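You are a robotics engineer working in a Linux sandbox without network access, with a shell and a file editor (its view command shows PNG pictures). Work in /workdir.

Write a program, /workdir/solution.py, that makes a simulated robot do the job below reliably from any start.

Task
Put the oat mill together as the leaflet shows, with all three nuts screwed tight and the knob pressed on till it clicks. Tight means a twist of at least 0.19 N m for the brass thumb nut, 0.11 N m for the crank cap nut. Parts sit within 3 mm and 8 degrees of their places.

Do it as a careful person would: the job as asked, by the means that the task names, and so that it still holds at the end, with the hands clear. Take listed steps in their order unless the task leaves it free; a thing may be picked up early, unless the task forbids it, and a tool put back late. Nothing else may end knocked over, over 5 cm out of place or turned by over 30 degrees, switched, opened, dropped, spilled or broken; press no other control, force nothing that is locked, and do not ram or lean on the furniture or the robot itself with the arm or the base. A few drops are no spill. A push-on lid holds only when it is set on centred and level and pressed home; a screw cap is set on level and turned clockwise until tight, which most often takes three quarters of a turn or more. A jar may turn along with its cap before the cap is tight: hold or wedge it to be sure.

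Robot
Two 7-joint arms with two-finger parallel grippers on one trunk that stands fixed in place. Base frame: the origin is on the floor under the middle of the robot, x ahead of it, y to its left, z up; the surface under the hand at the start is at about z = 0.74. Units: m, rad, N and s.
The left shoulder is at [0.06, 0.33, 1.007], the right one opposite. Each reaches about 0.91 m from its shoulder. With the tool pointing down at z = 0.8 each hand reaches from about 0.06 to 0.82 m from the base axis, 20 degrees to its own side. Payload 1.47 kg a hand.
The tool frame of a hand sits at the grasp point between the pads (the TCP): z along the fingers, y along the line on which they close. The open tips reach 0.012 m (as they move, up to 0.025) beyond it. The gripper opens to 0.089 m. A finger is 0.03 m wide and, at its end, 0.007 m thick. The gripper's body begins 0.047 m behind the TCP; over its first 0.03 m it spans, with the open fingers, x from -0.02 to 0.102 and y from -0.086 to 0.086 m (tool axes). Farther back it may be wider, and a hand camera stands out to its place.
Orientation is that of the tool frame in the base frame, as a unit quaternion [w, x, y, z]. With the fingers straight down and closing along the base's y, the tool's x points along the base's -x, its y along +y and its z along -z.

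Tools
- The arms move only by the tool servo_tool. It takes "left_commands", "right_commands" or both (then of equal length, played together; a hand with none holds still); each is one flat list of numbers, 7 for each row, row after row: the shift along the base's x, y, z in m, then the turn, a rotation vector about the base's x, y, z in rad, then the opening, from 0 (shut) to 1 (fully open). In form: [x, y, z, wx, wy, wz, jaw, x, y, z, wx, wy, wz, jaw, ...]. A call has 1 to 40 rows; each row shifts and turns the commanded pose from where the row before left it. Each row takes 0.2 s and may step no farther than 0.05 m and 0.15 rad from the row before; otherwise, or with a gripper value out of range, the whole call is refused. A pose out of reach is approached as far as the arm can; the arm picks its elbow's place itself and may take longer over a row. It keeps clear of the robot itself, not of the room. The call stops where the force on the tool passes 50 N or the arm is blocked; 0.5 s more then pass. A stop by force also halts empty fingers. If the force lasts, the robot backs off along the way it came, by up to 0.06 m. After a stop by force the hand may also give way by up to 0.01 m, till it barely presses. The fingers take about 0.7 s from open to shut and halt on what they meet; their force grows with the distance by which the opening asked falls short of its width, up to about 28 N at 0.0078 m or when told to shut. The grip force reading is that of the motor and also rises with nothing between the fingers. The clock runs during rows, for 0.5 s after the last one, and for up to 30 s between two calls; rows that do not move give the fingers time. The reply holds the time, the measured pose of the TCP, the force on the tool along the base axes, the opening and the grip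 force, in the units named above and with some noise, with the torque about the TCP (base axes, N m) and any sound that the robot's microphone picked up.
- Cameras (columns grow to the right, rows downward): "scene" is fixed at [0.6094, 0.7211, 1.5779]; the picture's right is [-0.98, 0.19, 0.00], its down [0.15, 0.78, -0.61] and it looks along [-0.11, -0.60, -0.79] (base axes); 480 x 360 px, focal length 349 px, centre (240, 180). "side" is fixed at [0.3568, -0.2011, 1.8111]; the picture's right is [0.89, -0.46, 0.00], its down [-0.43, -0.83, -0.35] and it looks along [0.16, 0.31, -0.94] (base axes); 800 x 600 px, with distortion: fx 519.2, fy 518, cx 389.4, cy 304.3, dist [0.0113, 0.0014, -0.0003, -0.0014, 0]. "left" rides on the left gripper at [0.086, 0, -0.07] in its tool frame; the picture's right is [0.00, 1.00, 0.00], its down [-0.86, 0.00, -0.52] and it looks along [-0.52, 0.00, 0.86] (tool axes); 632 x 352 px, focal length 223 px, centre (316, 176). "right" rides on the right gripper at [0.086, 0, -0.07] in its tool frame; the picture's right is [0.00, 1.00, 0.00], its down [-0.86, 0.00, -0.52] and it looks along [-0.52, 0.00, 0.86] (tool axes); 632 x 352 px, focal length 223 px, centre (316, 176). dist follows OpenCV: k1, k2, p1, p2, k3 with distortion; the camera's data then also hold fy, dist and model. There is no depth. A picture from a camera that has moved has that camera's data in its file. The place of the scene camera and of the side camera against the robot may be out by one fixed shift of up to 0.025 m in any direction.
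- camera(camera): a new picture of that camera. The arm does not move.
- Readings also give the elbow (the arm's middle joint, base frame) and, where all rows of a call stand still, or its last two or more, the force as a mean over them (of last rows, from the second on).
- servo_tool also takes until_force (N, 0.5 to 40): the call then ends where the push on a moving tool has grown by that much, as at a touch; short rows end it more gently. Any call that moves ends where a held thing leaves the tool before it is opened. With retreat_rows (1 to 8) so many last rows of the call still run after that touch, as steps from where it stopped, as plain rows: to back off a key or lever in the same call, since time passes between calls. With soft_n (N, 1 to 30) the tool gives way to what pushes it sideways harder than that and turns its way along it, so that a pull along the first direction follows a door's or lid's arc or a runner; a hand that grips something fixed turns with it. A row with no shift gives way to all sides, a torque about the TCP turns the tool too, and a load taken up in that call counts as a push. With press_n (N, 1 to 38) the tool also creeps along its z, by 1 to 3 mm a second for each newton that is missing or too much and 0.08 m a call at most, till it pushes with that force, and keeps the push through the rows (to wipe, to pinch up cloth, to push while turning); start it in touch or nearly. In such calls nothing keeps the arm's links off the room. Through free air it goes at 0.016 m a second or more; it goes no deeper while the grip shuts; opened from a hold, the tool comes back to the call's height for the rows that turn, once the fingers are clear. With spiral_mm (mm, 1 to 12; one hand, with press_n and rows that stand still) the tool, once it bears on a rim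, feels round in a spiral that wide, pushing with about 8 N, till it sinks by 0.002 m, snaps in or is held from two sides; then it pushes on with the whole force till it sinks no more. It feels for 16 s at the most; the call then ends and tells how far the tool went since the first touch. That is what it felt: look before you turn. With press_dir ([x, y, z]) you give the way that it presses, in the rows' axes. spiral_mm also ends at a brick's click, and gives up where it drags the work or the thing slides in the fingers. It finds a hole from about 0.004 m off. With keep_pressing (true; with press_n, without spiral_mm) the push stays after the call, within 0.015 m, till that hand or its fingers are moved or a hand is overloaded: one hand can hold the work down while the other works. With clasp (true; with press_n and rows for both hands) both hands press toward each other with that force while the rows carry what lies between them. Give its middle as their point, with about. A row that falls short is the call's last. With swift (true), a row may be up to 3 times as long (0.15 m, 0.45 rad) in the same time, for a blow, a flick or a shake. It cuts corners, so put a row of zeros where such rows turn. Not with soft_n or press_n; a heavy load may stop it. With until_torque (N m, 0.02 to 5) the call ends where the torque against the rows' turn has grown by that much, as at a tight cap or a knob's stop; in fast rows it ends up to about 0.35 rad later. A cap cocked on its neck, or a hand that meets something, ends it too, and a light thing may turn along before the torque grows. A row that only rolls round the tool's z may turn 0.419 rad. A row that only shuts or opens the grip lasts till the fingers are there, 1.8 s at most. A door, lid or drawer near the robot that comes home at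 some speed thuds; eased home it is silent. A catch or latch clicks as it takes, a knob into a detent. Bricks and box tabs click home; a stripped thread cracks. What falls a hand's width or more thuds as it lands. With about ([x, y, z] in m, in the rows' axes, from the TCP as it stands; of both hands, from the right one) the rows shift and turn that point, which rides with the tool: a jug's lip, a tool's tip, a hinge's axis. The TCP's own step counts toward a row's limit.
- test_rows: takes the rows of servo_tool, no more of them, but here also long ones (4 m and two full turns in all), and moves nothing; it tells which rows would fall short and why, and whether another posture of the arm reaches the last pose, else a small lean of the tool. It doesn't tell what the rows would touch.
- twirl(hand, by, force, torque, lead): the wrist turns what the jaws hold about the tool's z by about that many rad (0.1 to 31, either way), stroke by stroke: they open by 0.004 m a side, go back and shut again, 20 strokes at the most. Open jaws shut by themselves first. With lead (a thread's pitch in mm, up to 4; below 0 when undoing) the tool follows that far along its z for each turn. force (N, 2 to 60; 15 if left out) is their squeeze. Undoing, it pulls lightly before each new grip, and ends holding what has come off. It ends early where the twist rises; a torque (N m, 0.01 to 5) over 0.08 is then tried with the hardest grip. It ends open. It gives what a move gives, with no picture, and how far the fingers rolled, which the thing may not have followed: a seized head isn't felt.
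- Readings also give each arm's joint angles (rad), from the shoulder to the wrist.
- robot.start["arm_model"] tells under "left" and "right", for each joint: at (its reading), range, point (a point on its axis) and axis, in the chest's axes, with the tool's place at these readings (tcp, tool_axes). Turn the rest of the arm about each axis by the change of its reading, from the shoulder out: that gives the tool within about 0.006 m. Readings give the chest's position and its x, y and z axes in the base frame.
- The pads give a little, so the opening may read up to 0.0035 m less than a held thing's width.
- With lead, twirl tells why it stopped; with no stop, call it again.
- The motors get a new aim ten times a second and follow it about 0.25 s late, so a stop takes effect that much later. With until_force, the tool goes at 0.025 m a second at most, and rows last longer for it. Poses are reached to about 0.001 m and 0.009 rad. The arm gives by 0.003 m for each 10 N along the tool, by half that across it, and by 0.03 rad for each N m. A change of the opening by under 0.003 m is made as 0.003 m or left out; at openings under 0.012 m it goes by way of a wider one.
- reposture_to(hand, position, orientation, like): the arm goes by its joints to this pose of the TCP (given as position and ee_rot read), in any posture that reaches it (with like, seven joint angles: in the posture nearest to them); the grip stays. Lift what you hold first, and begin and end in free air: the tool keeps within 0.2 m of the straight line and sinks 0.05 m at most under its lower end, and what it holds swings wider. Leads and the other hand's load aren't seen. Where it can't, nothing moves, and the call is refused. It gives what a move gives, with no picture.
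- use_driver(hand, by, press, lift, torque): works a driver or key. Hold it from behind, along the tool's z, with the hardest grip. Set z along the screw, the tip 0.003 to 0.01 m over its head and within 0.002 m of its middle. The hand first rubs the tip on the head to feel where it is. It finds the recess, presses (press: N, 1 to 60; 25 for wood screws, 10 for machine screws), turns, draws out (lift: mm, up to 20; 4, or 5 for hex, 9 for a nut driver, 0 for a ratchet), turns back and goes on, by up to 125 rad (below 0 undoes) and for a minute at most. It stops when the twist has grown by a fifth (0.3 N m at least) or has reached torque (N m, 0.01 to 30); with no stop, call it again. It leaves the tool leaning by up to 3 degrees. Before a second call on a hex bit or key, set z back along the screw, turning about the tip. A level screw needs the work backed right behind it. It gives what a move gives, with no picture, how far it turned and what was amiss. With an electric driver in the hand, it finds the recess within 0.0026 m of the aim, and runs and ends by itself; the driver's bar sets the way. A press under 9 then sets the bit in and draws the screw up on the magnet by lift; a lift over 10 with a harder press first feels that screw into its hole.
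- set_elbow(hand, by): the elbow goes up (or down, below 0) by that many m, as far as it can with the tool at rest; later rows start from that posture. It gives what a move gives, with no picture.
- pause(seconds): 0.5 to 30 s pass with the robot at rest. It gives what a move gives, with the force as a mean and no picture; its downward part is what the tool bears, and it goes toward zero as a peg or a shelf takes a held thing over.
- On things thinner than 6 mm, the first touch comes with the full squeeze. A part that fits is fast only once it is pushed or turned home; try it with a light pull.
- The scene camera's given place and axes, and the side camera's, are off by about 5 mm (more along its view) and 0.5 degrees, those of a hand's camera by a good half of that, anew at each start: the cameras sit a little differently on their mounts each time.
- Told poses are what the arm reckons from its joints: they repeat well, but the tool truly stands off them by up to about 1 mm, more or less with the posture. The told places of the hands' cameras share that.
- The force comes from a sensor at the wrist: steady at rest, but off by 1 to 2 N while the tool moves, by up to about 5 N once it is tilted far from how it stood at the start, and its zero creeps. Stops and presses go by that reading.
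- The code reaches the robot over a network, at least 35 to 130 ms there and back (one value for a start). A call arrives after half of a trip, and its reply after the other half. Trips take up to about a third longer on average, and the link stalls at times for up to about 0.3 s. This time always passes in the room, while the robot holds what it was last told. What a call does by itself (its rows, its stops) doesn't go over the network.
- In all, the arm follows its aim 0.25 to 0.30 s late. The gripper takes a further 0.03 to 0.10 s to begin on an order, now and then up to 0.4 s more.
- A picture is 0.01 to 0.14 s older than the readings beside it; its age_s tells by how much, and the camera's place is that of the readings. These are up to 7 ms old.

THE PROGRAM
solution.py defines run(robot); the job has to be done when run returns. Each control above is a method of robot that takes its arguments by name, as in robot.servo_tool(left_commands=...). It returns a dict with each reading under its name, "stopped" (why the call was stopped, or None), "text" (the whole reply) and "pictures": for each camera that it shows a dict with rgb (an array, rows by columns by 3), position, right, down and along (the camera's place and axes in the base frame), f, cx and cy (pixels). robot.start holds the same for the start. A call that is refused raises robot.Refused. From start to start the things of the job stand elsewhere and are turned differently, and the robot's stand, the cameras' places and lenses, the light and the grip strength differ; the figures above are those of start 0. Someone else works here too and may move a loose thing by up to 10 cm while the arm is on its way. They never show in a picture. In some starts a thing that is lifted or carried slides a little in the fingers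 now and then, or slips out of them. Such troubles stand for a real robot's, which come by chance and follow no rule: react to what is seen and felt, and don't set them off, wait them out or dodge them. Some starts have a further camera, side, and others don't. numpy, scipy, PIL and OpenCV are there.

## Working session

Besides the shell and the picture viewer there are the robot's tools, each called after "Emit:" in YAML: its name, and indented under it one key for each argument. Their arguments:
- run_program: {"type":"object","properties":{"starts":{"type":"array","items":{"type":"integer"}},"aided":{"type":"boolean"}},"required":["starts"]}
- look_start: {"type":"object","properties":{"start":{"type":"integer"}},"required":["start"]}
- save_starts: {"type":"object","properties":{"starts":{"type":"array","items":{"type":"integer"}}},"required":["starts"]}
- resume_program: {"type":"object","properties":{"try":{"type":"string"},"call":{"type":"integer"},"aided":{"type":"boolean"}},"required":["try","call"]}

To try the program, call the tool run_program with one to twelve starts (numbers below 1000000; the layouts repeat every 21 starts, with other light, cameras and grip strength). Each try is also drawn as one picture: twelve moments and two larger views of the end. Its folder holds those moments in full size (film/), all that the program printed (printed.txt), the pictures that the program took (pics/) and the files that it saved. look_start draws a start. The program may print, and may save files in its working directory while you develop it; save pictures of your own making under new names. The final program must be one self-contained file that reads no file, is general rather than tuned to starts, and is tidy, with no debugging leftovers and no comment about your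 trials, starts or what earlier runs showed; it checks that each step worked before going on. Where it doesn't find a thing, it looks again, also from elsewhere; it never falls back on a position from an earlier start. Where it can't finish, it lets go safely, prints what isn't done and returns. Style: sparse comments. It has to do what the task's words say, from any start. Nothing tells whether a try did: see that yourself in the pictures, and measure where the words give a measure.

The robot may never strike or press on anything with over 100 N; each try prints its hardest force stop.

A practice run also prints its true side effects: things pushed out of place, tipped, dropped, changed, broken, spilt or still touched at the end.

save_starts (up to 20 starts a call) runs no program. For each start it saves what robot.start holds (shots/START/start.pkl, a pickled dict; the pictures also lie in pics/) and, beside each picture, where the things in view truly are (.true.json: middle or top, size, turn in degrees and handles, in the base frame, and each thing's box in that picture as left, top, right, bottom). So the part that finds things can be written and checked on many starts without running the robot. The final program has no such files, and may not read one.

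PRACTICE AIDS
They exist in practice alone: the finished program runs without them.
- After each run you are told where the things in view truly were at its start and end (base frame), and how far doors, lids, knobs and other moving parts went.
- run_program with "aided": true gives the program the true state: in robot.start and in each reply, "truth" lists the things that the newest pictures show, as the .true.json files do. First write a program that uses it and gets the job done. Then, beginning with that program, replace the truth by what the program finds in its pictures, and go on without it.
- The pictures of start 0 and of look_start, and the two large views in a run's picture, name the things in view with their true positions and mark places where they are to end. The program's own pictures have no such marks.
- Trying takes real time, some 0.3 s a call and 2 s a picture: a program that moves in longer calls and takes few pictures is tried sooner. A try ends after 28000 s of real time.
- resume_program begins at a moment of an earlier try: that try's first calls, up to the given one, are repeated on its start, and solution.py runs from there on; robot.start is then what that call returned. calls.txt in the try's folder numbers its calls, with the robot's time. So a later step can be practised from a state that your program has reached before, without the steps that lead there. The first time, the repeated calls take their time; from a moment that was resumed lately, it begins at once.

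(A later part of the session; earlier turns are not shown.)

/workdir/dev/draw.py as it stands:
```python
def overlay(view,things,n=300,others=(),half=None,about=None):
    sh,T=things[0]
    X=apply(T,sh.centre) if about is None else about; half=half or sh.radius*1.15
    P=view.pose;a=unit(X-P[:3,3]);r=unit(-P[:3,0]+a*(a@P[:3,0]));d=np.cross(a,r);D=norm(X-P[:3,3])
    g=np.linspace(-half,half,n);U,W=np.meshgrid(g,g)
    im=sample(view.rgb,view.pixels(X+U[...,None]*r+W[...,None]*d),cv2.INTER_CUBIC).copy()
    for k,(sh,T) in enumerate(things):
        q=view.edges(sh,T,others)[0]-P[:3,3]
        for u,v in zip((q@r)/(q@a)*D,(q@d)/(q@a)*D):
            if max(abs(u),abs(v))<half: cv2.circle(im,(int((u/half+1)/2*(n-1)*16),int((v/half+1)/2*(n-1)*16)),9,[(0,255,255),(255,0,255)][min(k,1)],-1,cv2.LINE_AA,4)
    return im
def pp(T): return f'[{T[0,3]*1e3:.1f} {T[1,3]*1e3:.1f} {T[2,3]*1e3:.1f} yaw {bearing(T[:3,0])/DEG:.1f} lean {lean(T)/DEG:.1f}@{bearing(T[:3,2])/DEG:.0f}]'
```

Emit:
run_program:
  starts: [63,64,65,68,70,71,72,73,74,75,77,82]

```text
start 63: the program ran to its end; ended at 1794 s after 913 calls; force stops 0; side effects: none; picture: runs/032_start63/film.png
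truly, at the start (base frame, m): flour cup middle [0.434, 0.244, 0.767], turned 93.0 degrees; flour sieve middle [0.481, 0.445, 0.758], turned 94.0 degrees; spacer post middle [0.393, 0.132, 0.768], turned 20.0 degrees; spacer post middle [0.723, 0.483, 0.768], turned 167.0 degrees; spacer post middle [0.682, 0.35, 0.777], turned -90.0 degrees; spacer post middle [0.729, 0.1, 0.777], turned 131.0 degrees; burr deck middle [0.477, 0.034, 0.759], turned -149.0 degrees; mill axle middle [0.682, -0.075, 0.806], turned -90.0 degrees; cone burr middle [0.723, -0.264, 0.763], turned -174.0 degrees; ring burr middle [0.512, 0.24, 0.76], turned 28.0 degrees; mill hopper middle [0.556, 0.467, 0.767], turned -4.0 degrees; mill bridge middle [0.414, -0.131, 0.752], turned 98.0 degrees; mill crank middle [0.484, -0.219, 0.761], turned -90.0 degrees; brass thumb nut middle [0.482, 0.177, 0.757], turned 74.0 degrees; brass thumb nut middle [0.733, -0.145, 0.757], turned -73.0 degrees; crank cap nut middle [0.592, -0.215, 0.758], turned -90.0 degrees
truly, at the end (base frame, m): flour cup middle [0.633, 0.091, 0.787], turned -56.0 degrees; flour sieve middle [0.634, 0.091, 0.809], turned 110.0 degrees; spacer post middle [0.633, 0.157, 0.797], turned 38.0 degrees; spacer post middle [0.632, 0.025, 0.865], turned -160.0 degrees; spacer post middle [0.633, 0.157, 0.865], turned -114.0 degrees; spacer post middle [0.632, 0.025, 0.797], turned -120.0 degrees; burr deck middle [0.633, 0.091, 0.835], turned 90.0 degrees; mill axle middle [0.632, 0.091, 0.882], turned -92.0 degrees; cone burr middle [0.633, 0.091, 0.854], turned 147.0 degrees; ring burr middle [0.633, 0.091, 0.848], turned 91.0 degrees; mill hopper middle [0.634, 0.091, 0.866], turned -19.0 degrees; mill bridge middle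 [0.632, 0.091, 0.899], turned 90.0 degrees; mill crank middle [0.631, 0.053, 0.924], turned -92.0 degrees; brass thumb nut middle [0.632, 0.156, 0.913], turned 52.0 degrees; brass thumb nut middle [0.632, 0.024, 0.913], turned -77.0 degrees; crank cap nut middle [0.632, 0.09, 0.938], turned -175.0 degrees

start 64: the program ran to its end; ended at 680 s after 450 calls; force stops 0; side effects: none; picture: runs/032_start64/film.png
truly, at the start (base frame, m): flour cup middle [0.733, 0.047, 0.767], turned 136.0 degrees; flour sieve middle [0.761, 0.294, 0.754], turned 21.0 degrees; spacer post middle [0.835, 0.24, 0.768], turned -75.0 degrees; spacer post middle [0.477, 0.234, 0.777], turned -101.0 degrees; spacer post middle [0.682, 0.25, 0.777], turned -90.0 degrees; spacer post middle [0.554, 0.243, 0.777], turned -110.0 degrees; burr deck middle [0.469, 0.085, 0.759], turned 89.0 degrees; mill axle middle [0.682, -0.175, 0.806], turned -90.0 degrees; cone burr middle [0.723, -0.076, 0.763], turned -88.0 degrees; ring burr middle [0.645, 0.146, 0.76], turned -177.0 degrees; mill hopper middle [0.476, 0.342, 0.77], turned 7.0 degrees; mill bridge middle [0.399, -0.017, 0.746], turned 88.0 degrees; mill crank middle [0.522, -0.247, 0.761], turned -101.0 degrees; brass thumb nut middle [0.558, -0.162, 0.757], turned -105.0 degrees; brass thumb nut middle [0.861, -0.269, 0.748], turned 17.0 degrees; crank cap nut middle [0.592, -0.315, 0.758], turned -90.0 degrees
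truly, at the end (base frame, m): flour cup middle [0.632, -0.011, 0.787], turned -130.0 degrees; flour sieve middle [0.633, -0.012, 0.809], turned 16.0 degrees; spacer post middle [0.834, 0.239, 0.768], turned -74.0 degrees; spacer post middle [0.632, 0.056, 0.797], turned -126.0 degrees; spacer post middle [0.632, -0.077, 0.797], turned 11.0 degrees; spacer post middle [0.632, 0.056, 0.865], turned -39.0 degrees; burr deck middle [0.632, -0.011, 0.835], turned -90.0 degrees; mill axle middle [0.633, -0.011, 0.882], turned -25.0 degrees; cone burr middle [0.633, -0.01, 0.854], turned -85.0 degrees; ring burr middle [0.632, -0.011, 0.848], turned -90.0 degrees; mill hopper middle [0.633, -0.012, 0.866], turned 97.0 degrees; mill bridge middle [0.399, -0.017, 0.746], turned 88.0 degrees; mill crank middle [0.522, -0.247, 0.761], turned -101.0 degrees; brass thumb nut middle [0.558, -0.162, 0.757], turned -105.0 degrees; brass thumb nut middle [0.861, -0.269, 0.748], turned 17.0 degrees; crank cap nut middle [0.592, -0.315, 0.758], turned -90.0 degrees

start 65: the program ran to its end; ended at 1630 s after 791 calls; force stops 0; side effects: none; picture: runs/032_start65/film.png
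truly, at the start (base frame, m): flour cup middle [0.573, 0.127, 0.767], turned 62.0 degrees; flour sieve middle [0.767, 0.225, 0.754], turned -21.0 degrees; spacer post middle [0.795, 0.333, 0.768], turned 123.0 degrees; spacer post middle [0.634, 0.115, 0.777], turned -147.0 degrees; spacer post middle [0.682, 0.2, 0.777], turned -90.0 degrees; spacer post middle [0.41, 0.063, 0.768], turned -121.0 degrees; burr deck middle [0.525, -0.06, 0.759], turned -90.0 degrees; mill axle middle [0.682, -0.225, 0.806], turned -90.0 degrees; cone burr middle [0.796, -0.36, 0.754], turned -140.0 degrees; ring burr middle [0.452, 0.145, 0.76], turned 157.0 degrees; mill hopper middle [0.617, 0.294, 0.77], turned 30.0 degrees; mill bridge middle [0.453, -0.06, 0.755], turned -90.0 degrees; mill crank middle [0.604, -0.426, 0.757], turned -162.0 degrees; brass thumb nut middle [0.457, -0.222, 0.757], turned 122.0 degrees; brass thumb nut middle [0.743, -0.074, 0.757], turned 77.0 degrees; crank cap nut middle [0.592, -0.365, 0.758], turned -90.0 degrees
truly, at the end (base frame, m): flour cup middle [0.633, -0.06, 0.787], turned 107.0 degrees; flour sieve middle [0.633, -0.059, 0.809], turned -22.0 degrees; spacer post middle [0.632, -0.125, 0.865], turned 90.0 degrees; spacer post middle [0.632, 0.007, 0.797], turned -3.0 degrees; spacer post middle [0.633, -0.126, 0.797], turned -158.0 degrees; spacer post middle [0.632, 0.006, 0.865], turned 65.0 degrees; burr deck middle [0.633, -0.059, 0.835], turned 90.0 degrees; mill axle middle [0.632, -0.06, 0.882], turned -29.0 degrees; cone burr middle [0.632, -0.059, 0.854], turned -90.0 degrees; ring burr middle [0.633, -0.059, 0.848], turned -92.0 degrees; mill hopper middle [0.633, -0.059, 0.866], turned 50.0 degrees; mill bridge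 middle [0.632, -0.06, 0.899], turned 90.0 degrees; mill crank middle [0.632, -0.098, 0.924], turned -89.0 degrees; brass thumb nut middle [0.632, 0.006, 0.913], turned -158.0 degrees; brass thumb nut middle [0.632, -0.126, 0.913], turned -100.0 degrees; crank cap nut middle [0.632, -0.061, 0.939], turned 114.0 degrees

start 68: the program ran to its end; ended at 1699 s after 834 calls; force stops 0; side effects: none; picture: runs/032_start68/film.png
truly, at the start (base frame, m): flour cup middle [0.493, 0.388, 0.767], turned -16.0 degrees; flour sieve middle [0.589, 0.396, 0.758], turned -174.0 degrees; spacer post middle [0.761, 0.346, 0.777], turned -160.0 degrees; spacer post middle [0.727, 0.49, 0.768], turned 59.0 degrees; spacer post middle [0.732, 0.3, 0.777], turned -90.0 degrees; spacer post middle [0.566, 0.266, 0.777], turned -48.0 degrees; burr deck middle [0.575, 0.04, 0.759], turned -90.0 degrees; mill axle middle [0.732, -0.125, 0.806], turned -90.0 degrees; cone burr middle [0.608, -0.367, 0.754], turned -110.0 degrees; ring burr middle [0.656, 0.283, 0.76], turned 123.0 degrees; mill hopper middle [0.568, 0.188, 0.77], turned 80.0 degrees; mill bridge middle [0.503, 0.04, 0.755], turned -90.0 degrees; mill crank middle [0.571, -0.125, 0.761], turned -90.0 degrees; brass thumb nut middle [0.729, -0.317, 0.757], turned -121.0 degrees; brass thumb nut middle [0.436, -0.001, 0.748], turned 39.0 degrees; crank cap nut middle [0.642, -0.265, 0.758], turned -90.0 degrees
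truly, at the end (base frame, m): flour cup middle [0.683, 0.039, 0.787], turned -154.0 degrees; flour sieve middle [0.684, 0.039, 0.809], turned 169.0 degrees; spacer post middle [0.682, -0.027, 0.797], turned 141.0 degrees; spacer post middle [0.682, -0.027, 0.865], turned 49.0 degrees; spacer post middle [0.682, 0.105, 0.865], turned 39.0 degrees; spacer post middle [0.682, 0.105, 0.797], turned 156.0 degrees; burr deck middle [0.682, 0.04, 0.835], turned 90.0 degrees; mill axle middle [0.682, 0.039, 0.882], turned -88.0 degrees; cone burr middle [0.682, 0.039, 0.854], turned -28.0 degrees; ring burr middle [0.683, 0.039, 0.848], turned 90.0 degrees; mill hopper middle [0.683, 0.039, 0.866], turned 135.0 degrees; mill bridge middle [0.682, 0.039, 0.899], turned 90.0 degrees; mill crank middle [0.683, 0.001, 0.924], turned -88.0 degrees; brass thumb nut middle [0.682, -0.026, 0.913], turned -179.0 degrees; brass thumb nut middle [0.682, 0.106, 0.913], turned 118.0 degrees; crank cap nut middle [0.682, 0.039, 0.938], turned -173.0 degrees

start 70: the program ran to its end; ended at 1949 s after 985 calls; force stops 0; side effects: none; picture: runs/032_start70/film.png
truly, at the start (base frame, m): flour cup middle [0.497, 0.344, 0.767], turned 57.0 degrees; flour sieve middle [0.598, 0.469, 0.754], turned -154.0 degrees; spacer post middle [0.773, 0.498, 0.768], turned -155.0 degrees; spacer post middle [0.494, 0.491, 0.768], turned 83.0 degrees; spacer post middle [0.682, 0.35, 0.777], turned -90.0 degrees; spacer post middle [0.526, 0.251, 0.777], turned 150.0 degrees; burr deck middle [0.521, -0.052, 0.759], turned -96.0 degrees; mill axle middle [0.682, -0.075, 0.806], turned -90.0 degrees; cone burr middle [0.545, -0.228, 0.763], turned -33.0 degrees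; ring burr middle [0.606, 0.301, 0.76], turned 154.0 degrees; mill hopper middle [0.825, 0.38, 0.761], turned 64.0 degrees; mill bridge middle [0.432, -0.123, 0.755], turned -103.0 degrees; mill crank middle [0.423, 0.076, 0.755], turned 130.0 degrees; brass thumb nut middle [0.728, -0.257, 0.757], turned 26.0 degrees; brass thumb nut middle [0.57, -0.319, 0.748], turned 48.0 degrees; crank cap nut middle [0.592, -0.215, 0.758], turned -90.0 degrees
truly, at the end (base frame, m): flour cup middle [0.632, 0.089, 0.787], turned -166.0 degrees; flour sieve middle [0.632, 0.088, 0.809], turned -14.0 degrees; spacer post middle [0.632, 0.024, 0.797], turned 167.0 degrees; spacer post middle [0.633, 0.024, 0.865], turned 50.0 degrees; spacer post middle [0.633, 0.156, 0.865], turned 0.0 degrees; spacer post middle [0.632, 0.156, 0.797], turned 69.0 degrees; burr deck middle [0.633, 0.09, 0.835], turned 90.0 degrees; mill axle middle [0.633, 0.09, 0.882], turned -31.0 degrees; cone burr middle [0.633, 0.09, 0.854], turned 90.0 degrees; ring burr middle [0.633, 0.09, 0.848], turned -89.0 degrees; mill hopper middle [0.633, 0.089, 0.866], turned -177.0 degrees; mill bridge middle [0.633, 0.09, 0.899], turned 90.0 degrees; mill crank middle [0.632, 0.052, 0.924], turned -91.0 degrees; brass thumb nut middle [0.632, 0.024, 0.913], turned -134.0 degrees; brass thumb nut middle [0.632, 0.156, 0.913], turned -18.0 degrees; crank cap nut middle [0.632, 0.089, 0.939], turned -152.0 degrees

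start 71: the program ran to its end; ended at 1707 s after 832 calls; force stops 0; side effects: none; picture: runs/032_start71/film.png
truly, at the start (base frame, m): flour cup middle [0.411, 0.132, 0.764], turned -176.0 degrees; flour sieve middle [0.544, 0.407, 0.756], turned 45.0 degrees; spacer post middle [0.552, -0.083, 0.777], turned 173.0 degrees; spacer post middle [0.433, 0.38, 0.777], turned 6.0 degrees; spacer post middle [0.682, 0.3, 0.777], turned -90.0 degrees; spacer post middle [0.404, 0.293, 0.768], turned -55.0 degrees; burr deck middle [0.525, 0.04, 0.759], turned -90.0 degrees; mill axle middle [0.682, -0.125, 0.806], turned -90.0 degrees; cone burr middle [0.724, -0.067, 0.763], turned 135.0 degrees; ring burr middle [0.732, 0.108, 0.76], turned 45.0 degrees; mill hopper middle [0.489, 0.287, 0.77], turned -32.0 degrees; mill bridge middle [0.434, -0.035, 0.755], turned -90.0 degrees; mill crank middle [0.447, -0.247, 0.767], turned 58.0 degrees; brass thumb nut middle [0.588, -0.389, 0.748], turned 31.0 degrees; brass thumb nut middle [0.409, -0.164, 0.748], turned -79.0 degrees; crank cap nut middle [0.592, -0.265, 0.758], turned -90.0 degrees
truly, at the end (base frame, m): flour cup middle [0.632, 0.04, 0.787], turned 93.0 degrees; flour sieve middle [0.633, 0.041, 0.809], turned -150.0 degrees; spacer post middle [0.632, 0.106, 0.797], turned 94.0 degrees; spacer post middle [0.632, -0.026, 0.797], turned -66.0 degrees; spacer post middle [0.633, 0.106, 0.865], turned 39.0 degrees; spacer post middle [0.633, -0.026, 0.865], turned 28.0 degrees; burr deck middle [0.632, 0.04, 0.835], turned 90.0 degrees; mill axle middle [0.632, 0.04, 0.882], turned -34.0 degrees; cone burr middle [0.632, 0.04, 0.854], turned 148.0 degrees; ring burr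 middle [0.632, 0.04, 0.848], turned 90.0 degrees; mill hopper middle [0.633, 0.04, 0.866], turned -13.0 degrees; mill bridge middle [0.632, 0.04, 0.899], turned 90.0 degrees; mill crank middle [0.629, 0.002, 0.924], turned -94.0 degrees; brass thumb nut middle [0.632, 0.106, 0.913], turned -170.0 degrees; brass thumb nut middle [0.632, -0.026, 0.913], turned 154.0 degrees; crank cap nut middle [0.632, 0.039, 0.939], turned -62.0 degrees

start 72: the program ran to its end; ended at 1530 s after 739 calls; force stops 0; side effects: none; picture: runs/032_start72/film.png
truly, at the start (base frame, m): flour cup middle [0.397, 0.178, 0.767], turned -6.0 degrees; flour sieve middle [0.703, 0.361, 0.755], turned -134.0 degrees; spacer post middle [0.71, 0.236, 0.768], turned -13.0 degrees; spacer post middle [0.677, 0.071, 0.777], turned -77.0 degrees; spacer post middle [0.632, 0.25, 0.777], turned -90.0 degrees; spacer post middle [0.431, 0.302, 0.777], turned 47.0 degrees; burr deck middle [0.475, -0.01, 0.759], turned -90.0 degrees; mill axle middle [0.632, -0.175, 0.806], turned -90.0 degrees; cone burr middle [0.631, -0.367, 0.763], turned 145.0 degrees; ring burr middle [0.548, 0.36, 0.757], turned -120.0 degrees; mill hopper middle [0.511, 0.178, 0.77], turned -2.0 degrees; mill bridge middle [0.378, -0.032, 0.755], turned 115.0 degrees; mill crank middle [0.405, -0.178, 0.761], turned 89.0 degrees; brass thumb nut middle [0.35, -0.217, 0.748], turned -83.0 degrees; brass thumb nut middle [0.68, -0.183, 0.757], turned -116.0 degrees; crank cap nut middle [0.542, -0.315, 0.758], turned -90.0 degrees
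truly, at the end (base frame, m): flour cup middle [0.582, -0.009, 0.787], turned 49.0 degrees; flour sieve middle [0.581, -0.009, 0.809], turned -95.0 degrees; spacer post middle [0.582, 0.056, 0.797], turned -27.0 degrees; spacer post middle [0.582, 0.056, 0.865], turned -126.0 degrees; spacer post middle [0.582, -0.076, 0.797], turned 0.0 degrees; spacer post middle [0.581, -0.077, 0.865], turned 42.0 degrees; burr deck middle [0.582, -0.01, 0.835], turned 90.0 degrees; mill axle middle [0.582, -0.01, 0.882], turned -34.0 degrees; cone burr middle [0.582, -0.01, 0.854], turned -35.0 degrees; ring burr middle [0.582, -0.01, 0.848], turned 90.0 degrees; mill hopper middle [0.583, -0.009, 0.866], turned 4.0 degrees; mill bridge middle [0.582, -0.01, 0.899], turned -90.0 degrees; mill crank middle [0.579, -0.048, 0.924], turned -94.0 degrees; brass thumb nut middle [0.582, -0.076, 0.913], turned -2.0 degrees; brass thumb nut middle [0.582, 0.056, 0.913], turned -88.0 degrees; crank cap nut middle [0.582, -0.011, 0.938], turned 103.0 degrees

start 73: the program ran to its end; ended at 1560 s after 746 calls; force stops 0; side effects: none; picture: runs/032_start73/film.png
truly, at the start (base frame, m): flour cup middle [0.464, 0.083, 0.767], turned -134.0 degrees; flour sieve middle [0.558, 0.222, 0.758], turned 115.0 degrees; spacer post middle [0.742, -0.169, 0.777], turned -151.0 degrees; spacer post middle [0.73, 0.149, 0.777], turned -27.0 degrees; spacer post middle [0.682, 0.2, 0.777], turned -90.0 degrees; spacer post middle [0.637, 0.116, 0.777], turned -44.0 degrees; burr deck middle [0.428, -0.311, 0.759], turned 81.0 degrees; mill axle middle [0.682, -0.225, 0.806], turned -90.0 degrees; cone burr middle [0.53, -0.35, 0.763], turned -76.0 degrees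; ring burr middle [0.48, 0.274, 0.76], turned 173.0 degrees; mill hopper middle [0.704, 0.274, 0.77], turned -114.0 degrees; mill bridge middle [0.43, -0.048, 0.755], turned 114.0 degrees; mill crank middle [0.727, -0.443, 0.756], turned 75.0 degrees; brass thumb nut middle [0.546, -0.49, 0.748], turned 26.0 degrees; brass thumb nut middle [0.547, -0.199, 0.757], turned 102.0 degrees; crank cap nut middle [0.592, -0.365, 0.758], turned -90.0 degrees
truly, at the end (base frame, m): flour cup middle [0.632, -0.06, 0.787], turned -170.0 degrees; flour sieve middle [0.631, -0.06, 0.809], turned -124.0 degrees; spacer post middle [0.632, -0.125, 0.865], turned -130.0 degrees; spacer post middle [0.632, 0.006, 0.797], turned 48.0 degrees; spacer post middle [0.632, -0.126, 0.797], turned 13.0 degrees; spacer post middle [0.632, 0.006, 0.865], turned -65.0 degrees; burr deck middle [0.632, -0.059, 0.835], turned -90.0 degrees; mill axle middle [0.632, -0.06, 0.882], turned -29.0 degrees; cone burr middle [0.633, -0.06, 0.854], turned -30.0 degrees; ring burr middle [0.633, -0.06, 0.848], turned -90.0 degrees; mill hopper middle [0.633, -0.06, 0.866], turned -93.0 degrees; mill bridge middle [0.632, -0.059, 0.899], turned -90.0 degrees; mill crank middle [0.633, -0.097, 0.924], turned -89.0 degrees; brass thumb nut middle [0.632, -0.126, 0.913], turned 56.0 degrees; brass thumb nut middle [0.632, 0.006, 0.913], turned -123.0 degrees; crank cap nut middle [0.632, -0.06, 0.938], turned 58.0 degrees

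start 74: the program ran to its end; ended at 3022 s after 1094 calls; force stops 0; side effects: none; picture: runs/032_start74/film.png
truly, at the start (base frame, m): flour cup middle [0.688, 0.256, 0.767], turned 79.0 degrees; flour sieve middle [0.444, 0.346, 0.758], turned 110.0 degrees; spacer post middle [0.574, 0.434, 0.748], turned 168.0 degrees; spacer post middle [0.615, 0.433, 0.768], turned 140.0 degrees; spacer post middle [0.632, 0.3, 0.777], turned -90.0 degrees; spacer post middle [0.586, 0.372, 0.777], turned 94.0 degrees; burr deck middle [0.475, 0.04, 0.759], turned -90.0 degrees; mill axle middle [0.632, -0.125, 0.806], turned -90.0 degrees; cone burr middle [0.415, -0.265, 0.763], turned -4.0 degrees; ring burr middle [0.61, 0.213, 0.76], turned -76.0 degrees; mill hopper middle [0.711, 0.358, 0.767], turned 14.0 degrees; mill bridge middle [0.403, 0.04, 0.755], turned -90.0 degrees; mill crank middle [0.527, -0.371, 0.752], turned 88.0 degrees; brass thumb nut middle [0.645, -0.265, 0.757], turned -13.0 degrees; brass thumb nut middle [0.382, -0.203, 0.757], turned -179.0 degrees; crank cap nut middle [0.542, -0.265, 0.758], turned -90.0 degrees
truly, at the end (base frame, m): flour cup middle [0.688, 0.256, 0.767], turned 79.0 degrees; flour sieve middle [0.444, 0.346, 0.758], turned 110.0 degrees; spacer post middle [0.574, 0.434, 0.748], turned 168.0 degrees; spacer post middle [0.615, 0.433, 0.768], turned 140.0 degrees; spacer post middle [0.632, 0.3, 0.777], turned -90.0 degrees; spacer post middle [0.586, 0.372, 0.777], turned 94.0 degrees; burr deck middle [0.475, 0.04, 0.759], turned -90.0 degrees; mill axle middle [0.632, -0.125, 0.806], turned -90.0 degrees; cone burr middle [0.415, -0.265, 0.763], turned -4.0 degrees; ring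 burr middle [0.61, 0.213, 0.76], turned -76.0 degrees; mill hopper middle [0.711, 0.358, 0.767], turned 14.0 degrees; mill bridge middle [0.403, 0.04, 0.755], turned -90.0 degrees; mill crank middle [0.527, -0.371, 0.752], turned 88.0 degrees; brass thumb nut middle [0.645, -0.265, 0.757], turned -13.0 degrees; brass thumb nut middle [0.382, -0.203, 0.757], turned -179.0 degrees; crank cap nut middle [0.542, -0.265, 0.758], turned -90.0 degrees

start 75: the program ran to its end; ended at 1447 s after 702 calls; force stops 0; side effects: none; picture: runs/032_start75/film.png
truly, at the start (base frame, m): flour cup middle [0.348, 0.155, 0.767], turned 113.0 degrees; flour sieve middle [0.365, 0.282, 0.758], turned -124.0 degrees; spacer post middle [0.512, 0.325, 0.777], turned 78.0 degrees; spacer post middle [0.684, 0.354, 0.768], turned 83.0 degrees; spacer post middle [0.582, 0.25, 0.777], turned -90.0 degrees; spacer post middle [0.425, 0.105, 0.777], turned 75.0 degrees; burr deck middle [0.425, -0.01, 0.759], turned -90.0 degrees; mill axle middle [0.582, -0.175, 0.806], turned -90.0 degrees; cone burr middle [0.381, -0.168, 0.763], turned -114.0 degrees; ring burr middle [0.421, 0.363, 0.757], turned -177.0 degrees; mill hopper middle [0.617, 0.155, 0.77], turned 8.0 degrees; mill bridge middle [0.313, -0.046, 0.752], turned -79.0 degrees; mill crank middle [0.361, -0.261, 0.769], turned 50.0 degrees; brass thumb nut middle [0.531, -0.165, 0.757], turned 37.0 degrees; brass thumb nut middle [0.637, 0.017, 0.757], turned 50.0 degrees; crank cap nut middle [0.492, -0.315, 0.758], turned -90.0 degrees
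truly, at the end (base frame, m): flour cup middle [0.532, -0.009, 0.787], turned 59.0 degrees; flour sieve middle [0.532, -0.01, 0.809], turned 97.0 degrees; spacer post middle [0.531, -0.076, 0.797], turned -154.0 degrees; spacer post middle [0.532, -0.077, 0.865], turned 116.0 degrees; spacer post middle [0.531, 0.055, 0.865], turned -64.0 degrees; spacer post middle [0.531, 0.056, 0.797], turned 67.0 degrees; burr deck middle [0.532, -0.011, 0.835], turned 90.0 degrees; mill axle middle [0.532, -0.011, 0.882], turned -23.0 degrees; cone burr middle [0.532, -0.011, 0.854], turned 38.0 degrees; ring burr middle [0.532, -0.01, 0.848], turned 91.0 degrees; mill hopper middle [0.533, -0.01, 0.866], turned -144.0 degrees; mill bridge middle [0.532, -0.011, 0.899], turned 90.0 degrees; mill crank middle [0.537, -0.048, 0.924], turned -83.0 degrees; brass thumb nut middle [0.532, 0.056, 0.913], turned 32.0 degrees; brass thumb nut middle [0.532, -0.076, 0.913], turned -102.0 degrees; crank cap nut middle [0.532, -0.011, 0.938], turned 12.0 degrees

start 77: the program ran to its end; ended at 1436 s after 752 calls; force stops 0; side effects: none; picture: runs/032_start77/film.png
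truly, at the start (base frame, m): flour cup middle [0.453, 0.328, 0.767], turned -30.0 degrees; flour sieve middle [0.705, 0.453, 0.756], turned -103.0 degrees; spacer post middle [0.481, 0.529, 0.748], turned 166.0 degrees; spacer post middle [0.524, 0.401, 0.777], turned 77.0 degrees; spacer post middle [0.632, 0.4, 0.777], turned -90.0 degrees; spacer post middle [0.588, 0.42, 0.777], turned -71.0 degrees; burr deck middle [0.475, 0.14, 0.759], turned -90.0 degrees; mill axle middle [0.632, -0.025, 0.806], turned -90.0 degrees; cone burr middle [0.51, 0.009, 0.763], turned -124.0 degrees; ring burr middle [0.579, 0.312, 0.76], turned 10.0 degrees; mill hopper middle [0.586, 0.561, 0.761], turned -159.0 degrees; mill bridge middle [0.39, -0.056, 0.755], turned -90.0 degrees; mill crank middle [0.684, 0.048, 0.761], turned -86.0 degrees; brass thumb nut middle [0.674, 0.276, 0.757], turned -110.0 degrees; brass thumb nut middle [0.353, 0.06, 0.748], turned 133.0 degrees; crank cap nut middle [0.542, -0.165, 0.758], turned -90.0 degrees
truly, at the end (base frame, m): flour cup middle [0.582, 0.14, 0.787], turned -66.0 degrees; flour sieve middle [0.583, 0.141, 0.809], turned 179.0 degrees; spacer post middle [0.582, 0.207, 0.865], turned 37.0 degrees; spacer post middle [0.582, 0.075, 0.797], turned 78.0 degrees; spacer post middle [0.583, 0.206, 0.797], turned 81.0 degrees; spacer post middle [0.582, 0.075, 0.865], turned -123.0 degrees; burr deck middle [0.583, 0.141, 0.835], turned 90.0 degrees; mill axle middle [0.583, 0.141, 0.882], turned -29.0 degrees; cone burr middle [0.583, 0.141, 0.854], turned -89.0 degrees; ring burr middle [0.583, 0.141, 0.848], turned 90.0 degrees; mill hopper middle [0.583, 0.142, 0.866], turned -9.0 degrees; mill bridge middle [0.582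, 0.141, 0.899], turned 90.0 degrees; mill crank middle [0.673, 0.05, 0.757], turned -77.0 degrees; brass thumb nut middle [0.582, 0.206, 0.913], turned -83.0 degrees; brass thumb nut middle [0.582, 0.074, 0.913], turned -148.0 degrees; crank cap nut middle [0.542, -0.165, 0.758], turned -90.0 degrees

start 82: the program ran to its end; ended at 1639 s after 764 calls; force stops 0; side effects: none; picture: runs/032_start82/film.png
truly, at the start (base frame, m): flour cup middle [0.533, 0.386, 0.767], turned 118.0 degrees; flour sieve middle [0.429, 0.202, 0.758], turned 75.0 degrees; spacer post middle [0.454, 0.32, 0.777], turned 47.0 degrees; spacer post middle [0.488, 0.227, 0.777], turned -106.0 degrees; spacer post middle [0.682, 0.3, 0.777], turned -90.0 degrees; spacer post middle [0.647, 0.314, 0.777], turned 142.0 degrees; burr deck middle [0.525, 0.04, 0.759], turned -90.0 degrees; mill axle middle [0.682, -0.125, 0.806], turned -90.0 degrees; cone burr middle [0.437, -0.14, 0.763], turned -80.0 degrees; ring burr middle [0.599, 0.474, 0.751], turned 12.0 degrees; mill hopper middle [0.762, 0.382, 0.766], turned 121.0 degrees; mill bridge middle [0.453, 0.04, 0.755], turned -90.0 degrees; mill crank middle [0.474, -0.263, 0.761], turned -139.0 degrees; brass thumb nut middle [0.731, -0.111, 0.757], turned -52.0 degrees; brass thumb nut middle [0.735, -0.317, 0.757], turned 129.0 degrees; crank cap nut middle [0.592, -0.265, 0.758], turned -90.0 degrees
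truly, at the end (base frame, m): flour cup middle [0.632, 0.04, 0.787], turned 36.0 degrees; flour sieve middle [0.633, 0.04, 0.809], turned 63.0 degrees; spacer post middle [0.632, -0.026, 0.797], turned 142.0 degrees; spacer post middle [0.632, 0.106, 0.797], turned 135.0 degrees; spacer post middle [0.632, 0.106, 0.865], turned -174.0 degrees; spacer post middle [0.632, -0.026, 0.865], turned 178.0 degrees; burr deck middle [0.633, 0.04, 0.835], turned 90.0 degrees; mill axle middle [0.633, 0.04, 0.882], turned 148.0 degrees; cone burr middle [0.632, 0.04, 0.854], turned -91.0 degrees; ring burr middle [0.633, 0.041, 0.848], turned 89.0 degrees; mill hopper middle [0.633, 0.042, 0.866], turned 176.0 degrees; mill bridge middle [0.632, 0.04, 0.899], turned 90.0 degrees; mill crank middle [0.632, 0.002, 0.924], turned -92.0 degrees; brass thumb nut middle [0.632, -0.026, 0.913], turned 29.0 degrees; brass thumb nut middle [0.632, 0.106, 0.913], turned 18.0 degrees; crank cap nut middle [0.633, 0.039, 0.938], turned -65.0 degrees
```

```bash
cd /workdir && dev/sm 32 | cut -c1-900
```

```text
63(0): found-knob_1.16/85° p3#208x3 p4#246x4 p6#322x40 [6#405 cone burr does not go in.] p6#452x10 p9#582x5 p10#621x2 [12#681 thumb nut slipped out of fingers.] found-thumb_nut_1.30/0° p12#721x3 p14#812x1 [16#912 The mill is assembled.] cpu115
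64(1): found-knob_1.10/83° p3#212x2 p4#247x5 p9#420x3 [10#444 there is no clear way for hand.] [10#444 there is no clear way for hand.] [10#444 there is no clear way for hand.] [10#444 there is no clear way for hand.] [10#444 there is no clear way for hand.] [10#444 there is no clear way for hand.] [10#444 Stopped: there is no clear way for hand] cpu88
65(2): found-knob_1.18/85° found-crank_1.18/21° slid3:0.68/0.71 [3#212 spacer post slid in fingers.] found-spacer_post_1.19/0° slid7:0.55/0.74 slid7:0.59/0.74 p10#460x1 slid11:0.58/0.79 p11#502x10 p14#652x12 p16#771x1 [16#790 The mill is assembled.] cpu314
68(5): found-knob_1.00/84° p2#190x2 p3#226x4 p4#266x1 p7#364x1 p11#545x5 p12#591x2 via16#743 found-knob_1.08/85° [16#833 The mill is assembled.] cpu141
70(7): found-knob_1.19/84° found-crank_1.25/90° found-spacer_post_0.96/0° found-spacer_post_0.88/0° p2#226x1 p4#286x12 slid5:0.53/0.68 slid7:0.70/0.78 p7#423x15 [8#473 hopper slipped out of fingers.] found-hopper_2.19/0° p9#545x2 p10#579x1 [11#599 bridge slipped out of fingers.] found-bridge_1.18/0° [11#623 bridge slipped out of fingers.] found-bridge_1.22/0° slid11:0.67/0.79 found-thumb_nut_1.43/2° [12#695 fingers missed thumb nut.] via14#774 [14#790 crank slipped out of fingers.] found-crank_1.27/81° via14#802 slid14:0.52/0.79 found-crank_1.31/13° p16#953x7 [16#984 The mill is assembled.] cpu351
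71(8): found-flour_sieve_1.37/20° found-knob_1.22/85° p3#225x3 p4#263x3 p6#335x6 [6#350 cone burr does not go in.] onmill via7#364 p11#533x15 found-crank_1.18/14° [14#688 crank has been moved.] p14#714x9 [16#831 The mill is assembled.] cpu169
72(9): found-knob_1.17/85° slid0:0.63/0.77 [1#146 flour sieve slipped out of fingers.] found-flour_sieve_1.32/14° slid4:0.69/0.79 p4#271x1 p9#438x2 slid11:0.70/0.75 p11#503x3 slid12:0.55/0.73 p12#542x3 p13#589x4 [16#738 The mill is assembled.] cpu116
73(10): found-knob_1.21/85° p4#245x8 p10#457x2 slid11:0.56/0.73 p11#494x3 slid11:0.57/0.73 p11#505x1 slid11:0.60/0.73 p11#508x4 p12#550x3 p13#599x3 [16#745 The mill is assembled.] cpu115
74(11): found-spacer_post_0.88/0° found-knob_1.11/85° found-axle_1.20/1° found-thumb_nut_1.43/3° found-cone_burr_1.26/0° found-burr_deck_1.16/0° found-spacer_post_0.96/89° found-spacer_post_0.82/0° found-ring_burr_1.00/2° [0#438 flour cup is nowhere to be seen.] [0#518 flour cup is nowhere to be seen.] [0#684 flour cup is nowhere to be seen.] [0#766 flour cup is nowhere to be seen.] [0#919 flour cup is nowhere to be seen.] [0#999 flour cup is nowhere to be seen.] [0#1092 Stopped: flour cup is nowhere to be seen] cpu2438
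75(12): found-knob_1.16/86° p2#191x2 p4#254x2 p5#291x3 p11#488x2 [16#701 The mill is assembled.] cpu127
77(14): found-knob_1.04/85° found-flour_sieve_1.26/19° found-spacer_post_0.74/90° p4#265x2 [9#420 spacer post slipped out of fingers.] found-spacer_post_1.09/89° p9#468x3 found-knob_1.05/85° [11#532 knob has been moved.] [11#544 bridge slipped out of fingers.] found-bridge_1.10/0° slid11:0.64/0.82 p11#584x2 p12#620x4 [14#706 crank slipped out of fingers.] found-crank_1.28/90° via14#730 [14#746 there is no place for crank.] [14#746 there is no place for crank.] [14#746 there is no place for crank.] [14#746 there is no place for crank.] [14#746 there is no place for crank.] [14#746 Stopped: there is no place for crank] cpu292
82(19): found-knob_1.19/85° found-ring_burr_1.11/0° slid0:0.58/0.71 [4#234 burr deck slipped out of fingers.] found-burr_deck_1.12/0° p7#375x1 [10#461 spacer post slipped out of fingers.] found-spacer_post_1.19/0° p11#537x5 [16#763 The mill is assembled.] cpu204
```

```bash
cd /workdir && dev/lg 32 74 0 100 200 | grep -v "repos\|servo" | head -40; cat src/35_calibrate.py
```

```text
 #1 2s l set_e {'by': 0.1} -> [ 412.4 210.5 1059.8] F [0.2 0. 0.2] w88.8 {'left hand out of reach, approached as far as the arm can': 'row 1'}
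 #3 6s r set_e {'by': 0.1} -> [ 447.3 -118.6 1031.2] F [-0.2 0. 0.2] w88.8 {'right hand out of reach, approached as far as the arm can': 'row 1'}


def features(view):
    """Directions in the camera's frame and unit descriptors of the picture's marked spots."""
    sift = cv2.SIFT_create(1500, contrastThreshold=0.015, enable_precise_upscale=True)
    keys, descriptors = sift.detectAndCompute(cv2.cvtColor(view.rgb, cv2.COLOR_RGB2GRAY), cv2.erode(view.free, np.ones((13, 13))))
    if not keys:
        return np.zeros((0, 3)), np.zeros((0, 128), np.float32)
    return view.rays(np.array([key.pt for key in keys])) @ view.pose[:3, :3], unit(np.sqrt(descriptors))


def matches(views, found, slack):
    """Pairs of features that look alike and whose rays miss each other by less than slack pixels."""
    pairs, rays = [], []
    for i, j in itertools.combinations([k for k, entry in enumerate(found) if len(entry[0]) > 2], 2):
        a, b = views[i].pose, views[j].pose
        if norm((b - a)[:3, 3]) < 0.02:
            continue
        u, v = found[i][0] @ a[:3, :3].T, found[j][0] @ b[:3, :3].T
        miss = np.float32(unit(np.cross((b - a)[:3, 3], u))) @ np.float32(v.T)
        alike = np.where(abs(miss) < slack / views[i].picture["f"], found[i][1] @ found[j][1].T, 0)
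        rows, best = np.arange(len(u)), alike.argmax(1)
        first, mutual = alike[rows, best], alike.argmax(0)[best] == rows
        alike[rows, best] = 0
        good = mutual & (first > 0.88) & (1 - first < 0.6 * (1 - alike.max(1)))
        pairs += [(i, j)] * good.sum()
        rays.append(np.stack([found[i][0][good], found[j][0][best[good]]], 1))
    return np.array(pairs), np.concatenate(rays)


def calibrate(views):
    """Finds how the camera truly sits, from the open fingers and from shared features; returns those as points."""
    camera, told = views[0].camera, np.array([view.told for view in views])
    found = [features(view) for view in views]
    blend = View(dict(views[0].picture, rgb=np.mean([view.rgb for view in views], 0)), camera, FULL_OPENING).from_tool()
    outline, tangents = finger_outline(FULL_OPENING)

    def error(x):
        return frame(x[:3] * MM, rot(x[3:] * DEG))

    def sights(x):
        T = (told @ error(x))[pairs]
        return T[:, 0, :3, 3], T[:, 1, :3, 3], *np.einsum("nkij,nkj->kni", T[..., :3, :3], rays)

    def misses(x):
        a, b, u, v = sights(x)
        first, second = np.cross(b - a, u), np.cross(b - a, v)
        return views[0].picture["f"] * dot(first, v) / np.hypot(norm(first), norm(second))

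    def residuals(x):
        return np.r_[misses(x), np.tile(dot(pixels(blend.picture, blend.told @ error(x), outline) - seen, normals), weight)]

    x = np.zeros(6)
    for slack, scale, weight in ((12, 1.5, 0), (6, 3, 40), (3, 0.5, 40), (2, 0.25, 40)):
        pairs, rays = matches(views, found, slack)
        if len(pairs) < 100:
            raise Trouble("the pictures have too little in common")
        at = blend.pixels(outline)
        normals = unit(blend.pixels(outline + MM * tangents) - at) @ [[0, 1], [-1, 0]]
        seen = at + normals * blend.offsets(at, normals, slack)[0][:, None]
        x = least_squares(residuals, x, loss="cauchy", f_scale=scale, x_scale=[1, 1, 1, 0.1, 0.1, 0.1]).x
        camera.error = error(x)
    a, b, u, v = sights(x)
    normal = np.cross(u, v)
    depth = dot(np.cross(b - a, v), normal) / np.maximum(dot(normal, normal), 1e-9)
    return (a + depth[:, None] * u)[(abs(misses(x)) < 0.4) & (norm(normal) > 0.2) & (depth > 0.05)]
```

```bash
cd /workdir && cat src/50_bench.py; cat dev/lib.py
```

```text
# The bench and what stands on it

TABLE_HEIGHT = 0.74
MIDDLE_OF_REACH = (0.55, 0)


def lattice(low, high, cell):
    """Level points in rows along x and columns along y."""
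    x, y = np.mgrid[low[0]:high[0]:cell, low[1]:high[1]:cell]
    return np.dstack([x, y, 0 * x])


def is_red(rgb):
    r, g, b = np.moveaxis(np.float32(rgb), -1, 0)
    return np.float32((r > 1.45 * g + 5) & (g < 1.25 * b + 5))


def spot_base(pictures):
    """Roughly where the red base stands, or None."""
    points = lattice((0.25, -0.6), (0.95, 0.6), 0.004) + (TABLE_HEIGHT + 0.03) * EZ
    red = sum(is_red(sample(np.uint8(picture["rgb"]), pixels(picture, told_pose(picture), points))) for picture in pictures)
    red = cv2.GaussianBlur(red, (0, 0), 10)
    return points.reshape(-1, 3)[red.argmax()] if red.max() > 0.4 else None


def vote(views, maps, points):
    """Mean at the points of one map for each picture."""
    total = sum(sample(np.float32(np.dstack([values * view.free, view.free])), view.pixels(points)) for view, values in zip(views, maps))
    return total[..., 0] / (total[..., 1] + 0.1)


def largest(mask):
    labels, count = ndimage.label(ndimage.binary_opening(mask, iterations=2))
    if not count:
        raise Trouble("the bench is not in the pictures")
    return labels == np.bincount(labels.ravel())[1:].argmax() + 1


def find_base(views, near, height):
    points = lattice(near - 0.25, near + 0.25, 0.002) + (height + 19 * MM) * EZ
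    red = points[largest(vote(views, (is_red(view.rgb) for view in views), points) > 0.5)]
    along = np.linalg.eigh(np.cov(red.T))[1][:, 2]
    pose = frame(np.r_[red.mean(0)[:2], height], spin(bearing(-along * np.sign(along[1]))))
    return Thing(BASE, refine(BASE, pose, views, leeway((10, 10, 2), (0.01, 0.01, 5))))


def find_board(views, base):
    spots = apply(base.pose, lattice((-0.12, -0.12), (0.12, 0.12), 0.004).reshape(-1, 3))
    _, pose = max(scan(BOARD, spin(np.arange(-6, 7) * DEG) @ base.pose, spots + BOARD.centre, views[::2]), key=lambda entry: entry[0])
    pose = refine(BOARD, pose, views, leeway((5, 5, 0.1), (0.01, 0.01, 1)))
    ways = [[Thing(shape, T @ frame((x * MM, y * MM, 0))) for shape, x, y in FIXTURES] for T in (pose, pose @ spin(np.pi))]
    return Thing(BOARD, pose), max(ways, key=lambda things: sum(agreement(thing.shape, thing.pose, views) for thing in things))


def find_leaflet(points, table):
    """The leaflet on its stand, from the feature points that lie over the table."""
    slope = np.arctan2(*CARD.box[1, :2])
    ways = heading(np.arange(0, 360, 0.5) * DEG)
    feet = ways @ points.T - (points[:, 2] - table) * np.tan(slope)
    counts = np.array([np.histogram(row, 1000, (-2, 2))[0] for row in feet])
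    best, foot = np.unravel_index(ndimage.uniform_filter1d(counts, 2, axis=1).argmax(), counts.shape)
    on_card = abs(feet[best] - (foot * 0.004 - 2)) < 0.004
    if on_card.sum() < 150:
        return []
    back, across = ways[best], np.cross(ways[best], EZ)
    middle = np.median(feet[best, on_card]) * back + np.percentile(points[on_card] @ across, [0.5, 99.5]).mean() * across
    return [Thing(CARD, frame(middle + table * EZ, np.c_[back, EZ, across]))]


class Bench:
    def __init__(self, views, cloud, near):
        counts, levels = np.histogram(cloud[:, 2], 80, (TABLE_HEIGHT - 0.04, TABLE_HEIGHT + 0.04))
        peaks = levels[np.argsort(-counts * (counts == ndimage.maximum_filter1d(counts, 7)))[:3]]
        self.base = max((find_base(views, near, height) for height in peaks), key=lambda base: agreement(BASE, base.pose, views))
        self.board, self.fixtures = find_board(views, self.base)
        self.table = self.board.pose[2, 3] + BOARD.box[0, 2]
        self.threads = [Thing(shape, self.base.pose) for shape in THREADS.values()]
        self.loose, self.fitted, self.failed_grasps = [], [], []

        local = lattice((-1, -0.5), (1, 0.6), 0.005) + BOARD.box[0, 2] * EZ
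        points = apply(self.board.pose, local)
        self.extent = BOARD.box[:, :2] * 1.25
        green = vote(views, (norm(self.tints(view)[..., ::2]) < 0.06 for view in views), points) > 0.5
        floor = vote(views, (self.tints(view) @ [1, -0.1, -1] for view in views), points)
        top = local[largest(green | self.on_board(points, 0.01))]
        self.extent = np.array([top.min(0), top.max(0)])[:, :2]
        self.leaflet = find_leaflet(cloud[self.on_table(cloud) & (cloud[:, 2] > self.table + 0.03)], self.table)
        self.scenery = np.concatenate([apply(self.board.pose, BOARD.creases), *self.walls(local[..., 0], floor)])

    def walls(self, across, floor):
        """A side of the table counts as walled unless the wooden floor shows beyond it."""
        for edge in self.extent[:, 0]:
            beyond = floor[(abs(across - 1.15 * edge) < 0.05) & (floor != 0)]
            if 4 * (beyond > 0.06).sum() <= len(beyond):
                wall = np.roll(lattice((-0.6, 0), (0.5, 0.6), 0.02), 1, -1).reshape(-1, 3)
                yield apply(self.board.pose, wall + edge * EX)

    def tints(self, view):
        """Redness, brightness and blueness of each pixel, as logarithms and against the table round the board."""
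        points = apply(self.board.pose, lattice(BOARD.box[0] - 0.1, BOARD.box[1] + 0.1, 0.005))
        at = view.pixels(points[self.on_table(points) & ~self.on_board(points, 0.015)])
        shades = np.log(np.float32(view.smooth) / 100 + 8)
        shades[..., ::2] -= shades[..., 1:2]
        table = sample(shades, at)[sample(view.free, at) > 0]
        if len(table) > 500:
            view.camera.table_shade = np.median(table, axis=0)
        return shades - view.camera.table_shade

    def on_table(self, points, rim=0.0):
        local = (points - self.board.pose[:3, 3]) @ self.board.pose[:3, :2]
        return ((local > self.extent[0] - rim) & (local < self.extent[1] + rim)).all(-1)

    def on_board(self, points, rim=0.0):
        local = abs((points - self.board.pose[:3, 3]) @ self.board.pose[:3, :2])
        return (local[..., 0] < BOARD.box[1, 0] + rim) & (local[..., 1] < BOARD.box[1, 1] + rim)

    def ground(self, points, rim=0.0):
        return self.table - BOARD.box[0, 2] * self.on_board(points, rim)

    def levelled(self, shape, T):
        """The pose set square on the ground, if it is nearly so and nothing can be propping the shape up."""
        if shape in REVERSIBLE and lean(T) > np.pi / 2:
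            T = reversed_pose(shape, T)
        if shape is AXLE and lean(T) > 1:
            return T @ spin(bearing(T[2]) + np.pi / 2)
        flat = turned(T, swing(T[:3, 2], EZ), apply(T, shape.centre))
        foot = apply(flat, shape.creases[shape.creases[:, 2] < MM])
        level = np.median(self.ground(foot))
        if lean(T) > min(12 * DEG, 3 * MM / shape.box[1, 0]) or abs(flat[2, 3] - level) > 6 * MM or shape in (CRANK, AXLE):
            return T
        return shifted(flat, (level - flat[2, 3]) * EZ)

    def soundness(self, shape, T):
        """One, or less where the pose would sink the shape into the ground."""
        points = apply(T, shape.hull)
        return np.clip(1.5 - (self.ground(points, -3 * MM) - points[:, 2]).max() / (5 * MM), 0.3, 1)

    def is_taken(self, thing):
        """Whether a known part fills much of the same room."""
        for other in self.loose + self.fitted:
            local = apply(inv(other.pose) @ thing.pose, thing.shape.bulk)
            if ((local > other.shape.box[0] - MM) & (local < other.shape.box[1] + MM)).all(1).mean() > 0.35:
                return True
        return False

    def free_spots(self, shape, count):
        """Level places with room for the shape, near the mill and the robot; a slat has to lie as the board does."""
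        radius, ends = (0.04, (-0.05, 0, 0.05)) if shape in SLATS else (shape.radius, (0,))
        spots = apply(self.board.pose, lattice(*self.extent, 0.01).reshape(-1, 3))
        spots[:, 2] = self.ground(spots)
        feet = spots + np.outer(ends, self.board.pose[:3, 0])[:, None]
        level = self.on_board(feet, -radius).all(0) | (self.on_table(feet, -radius - 0.04) & ~self.on_board(feet, radius + 0.02)).all(0)
        points = self.obstacles()
        room = cKDTree(points[points[:, 2] > self.table + 0.011, :2]).query(feet[..., :2])[0].min(0) - radius
        remote = (norm((abs(spots) - [0.06, 0.33, 0])[:, :2]) - 0.62).clip(0)
        merits = np.minimum(room, 0.05) - 0.12 * norm(spots - apply(self.base.pose, -0.12 * EY)) - 3 * remote - (room < 0.008) - 9 * ~level
        for _ in range(count):
            spot = spots[merits.argmax()]
            merits[norm(spots - spot) < 0.12] -= 0.5
            yield spot

    def things(self, without=None):
        return [thing for thing in (self.base, *self.fixtures, *self.leaflet, *self.fitted, *self.loose) if thing is not without]

    def around(self, thing, distance=0.06):
        return [other for other in self.things(thing) if norm(other.skin - thing.centre).min() < distance + thing.shape.radius]

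    def obstacles(self, without=None):
        return np.concatenate([self.scenery] + [thing.skin for thing in self.things(without)])

    def gaps(self, Ts, boxes, points, enough):
        """Clearance of the boxes at each pose; the ground is known well and needs half as much."""
        corners = apply_all(Ts, box_corners(boxes))
        gaps = np.minimum(2 * (corners[..., 2] - self.ground(corners, MM)).min(1), enough)
        above = gaps > 0
        gaps[above] = np.minimum(gaps[above], box_gaps(Ts[above], boxes, points, enough))
        return gaps
from common import *
import time
exec(compile(''.join(open(f).read() for f in sorted(glob.glob('/workdir/src/*.py'))),'solution','exec'))
exec(open('/workdir/dev/draw.py').read())
NAMES={'flour cup':CUP,'flour sieve':SIEVE,'spacer post':POST,'burr deck':DECK,'mill axle':AXLE,'cone burr':CONE,'ring burr':RING,'mill hopper':HOPPER,'mill bridge':BRIDGE,'mill crank':CRANK,'brass thumb nut':NUT,'crank cap nut':CAP,'knob':KNOB}
def mkviews(V):
    C={h:Camera() for h in('left','right')}
    for v in V: C[v['side']].mounts.append(inv(v['tool'])@told_pose(v))
    out=[]
    for v in V:
        w=View(v,C[v['side']],v['width']);w.tag=v['tag'];w.side=v['side'];out.append(w)
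    return out,C
def rundir(run,s=None): return glob.glob(f'/workdir/runs/{run:03d}_start{"*" if s is None else s}')[0]
SHAPES={sh.name:sh for sh in [*NAMES.values(),BASE]}
def runviews(run,s=None,cal=None):
    f=open(rundir(run,s)+'/views.pkl','rb');V=[]
    while f.peek(1): V.append(pickle.load(f))
    if isinstance(V[0],list): V=V[0]
    for v in V:
        if v['rgb'].ndim<3: v['rgb']=cv2.imdecode(v['rgb'],1)
    W,C=mkviews(V)
    for v,w in zip(V,W):
        if v.get('held'): w.load=[Thing(SHAPES[v['held'][0]],v['tool']@v['held'][1])]
        if 'error' in v: C[v['side']].error=v['error']
    for i,w in enumerate(W): w.n=i
    for h,x in (cal or {}).items(): x=np.array(x);C[h].error=frame(x[:3]*MM,rot(x[3:]*DEG))
    return W,C
def vplane(v,O,U,W,ur,vr,s=6,step=5):
    Pp=v.pose;return plane(dict(v.picture,position=Pp[:3,3],right=Pp[:3,0],down=Pp[:3,1],along=Pp[:3,2]),O,U,W,ur,vr,s,step)
def survey(s,run=18):
    CAL=pickle.load(open(f'/workdir/dev/cal{run}.pkl','rb'));V,C=runviews(run,s,{h:CAL[s,h] for h in('left','right')})
    return V[:15]+V[19:36]+V[40:],CAL[s]
def pmap(f,xs):
    import multiprocessing as mp
    cv2.setNumThreads(1)
    with mp.get_context('fork').Pool(2) as p: return p.map(f,xs,1)
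def bench(s,run=18):
    f=f'/workdir/dev/cache_b{run}_{s}.pkl';A={sh.name:sh for sh in globals().values() if isinstance(sh,Shape)}
    class Pk(pickle.Pickler):
        def persistent_id(s,o): return o.name if isinstance(o,Shape) else None
    class Un(pickle.Unpickler):
        def persistent_load(s,n): return A[n]
    if not os.path.exists(f):
        V,cloud=survey(s,run)
        with open(f,'wb') as o: Pk(o).dump(Bench(V,cloud,spot_base(start(s)['pictures'].values())))
    return Un(open(f,'rb')).load()
def loadstate(run,s,call):
    A={sh.name:sh for sh in [*globals().values(),*THREADS.values()] if isinstance(sh,Shape)};A.update(Thing=Thing,Bench=Bench,Camera=Camera)
    class Un(pickle.Unpickler):
        def persistent_load(s,n): return A[n]
    class Rob: pass
    b,done,arms,model=Un(open(f'{rundir(run,s)}/state{call}.pkl','rb')).load()
    r=Rob();r.start=start(s%21);J=Job(r);J.bench,J.done=b,done;b.__dict__.setdefault("failed_grasps",[])
    for a,x in zip(J.arms,arms):
        a.camera,a.aim,a.jaw,a.held,a.lost=x;a.pose=a.aim;a.width=a.jaw
        if a.held: a.grip=a.held.shape.grip;a.width=a.grip.width
    return J
def stateviews(run,s,J):
    V,C=runviews(run,s)
    for a in J.arms: C[a.side].error=a.camera.error;C[a.side].table_shade=a.camera.table_shade
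    return V
```

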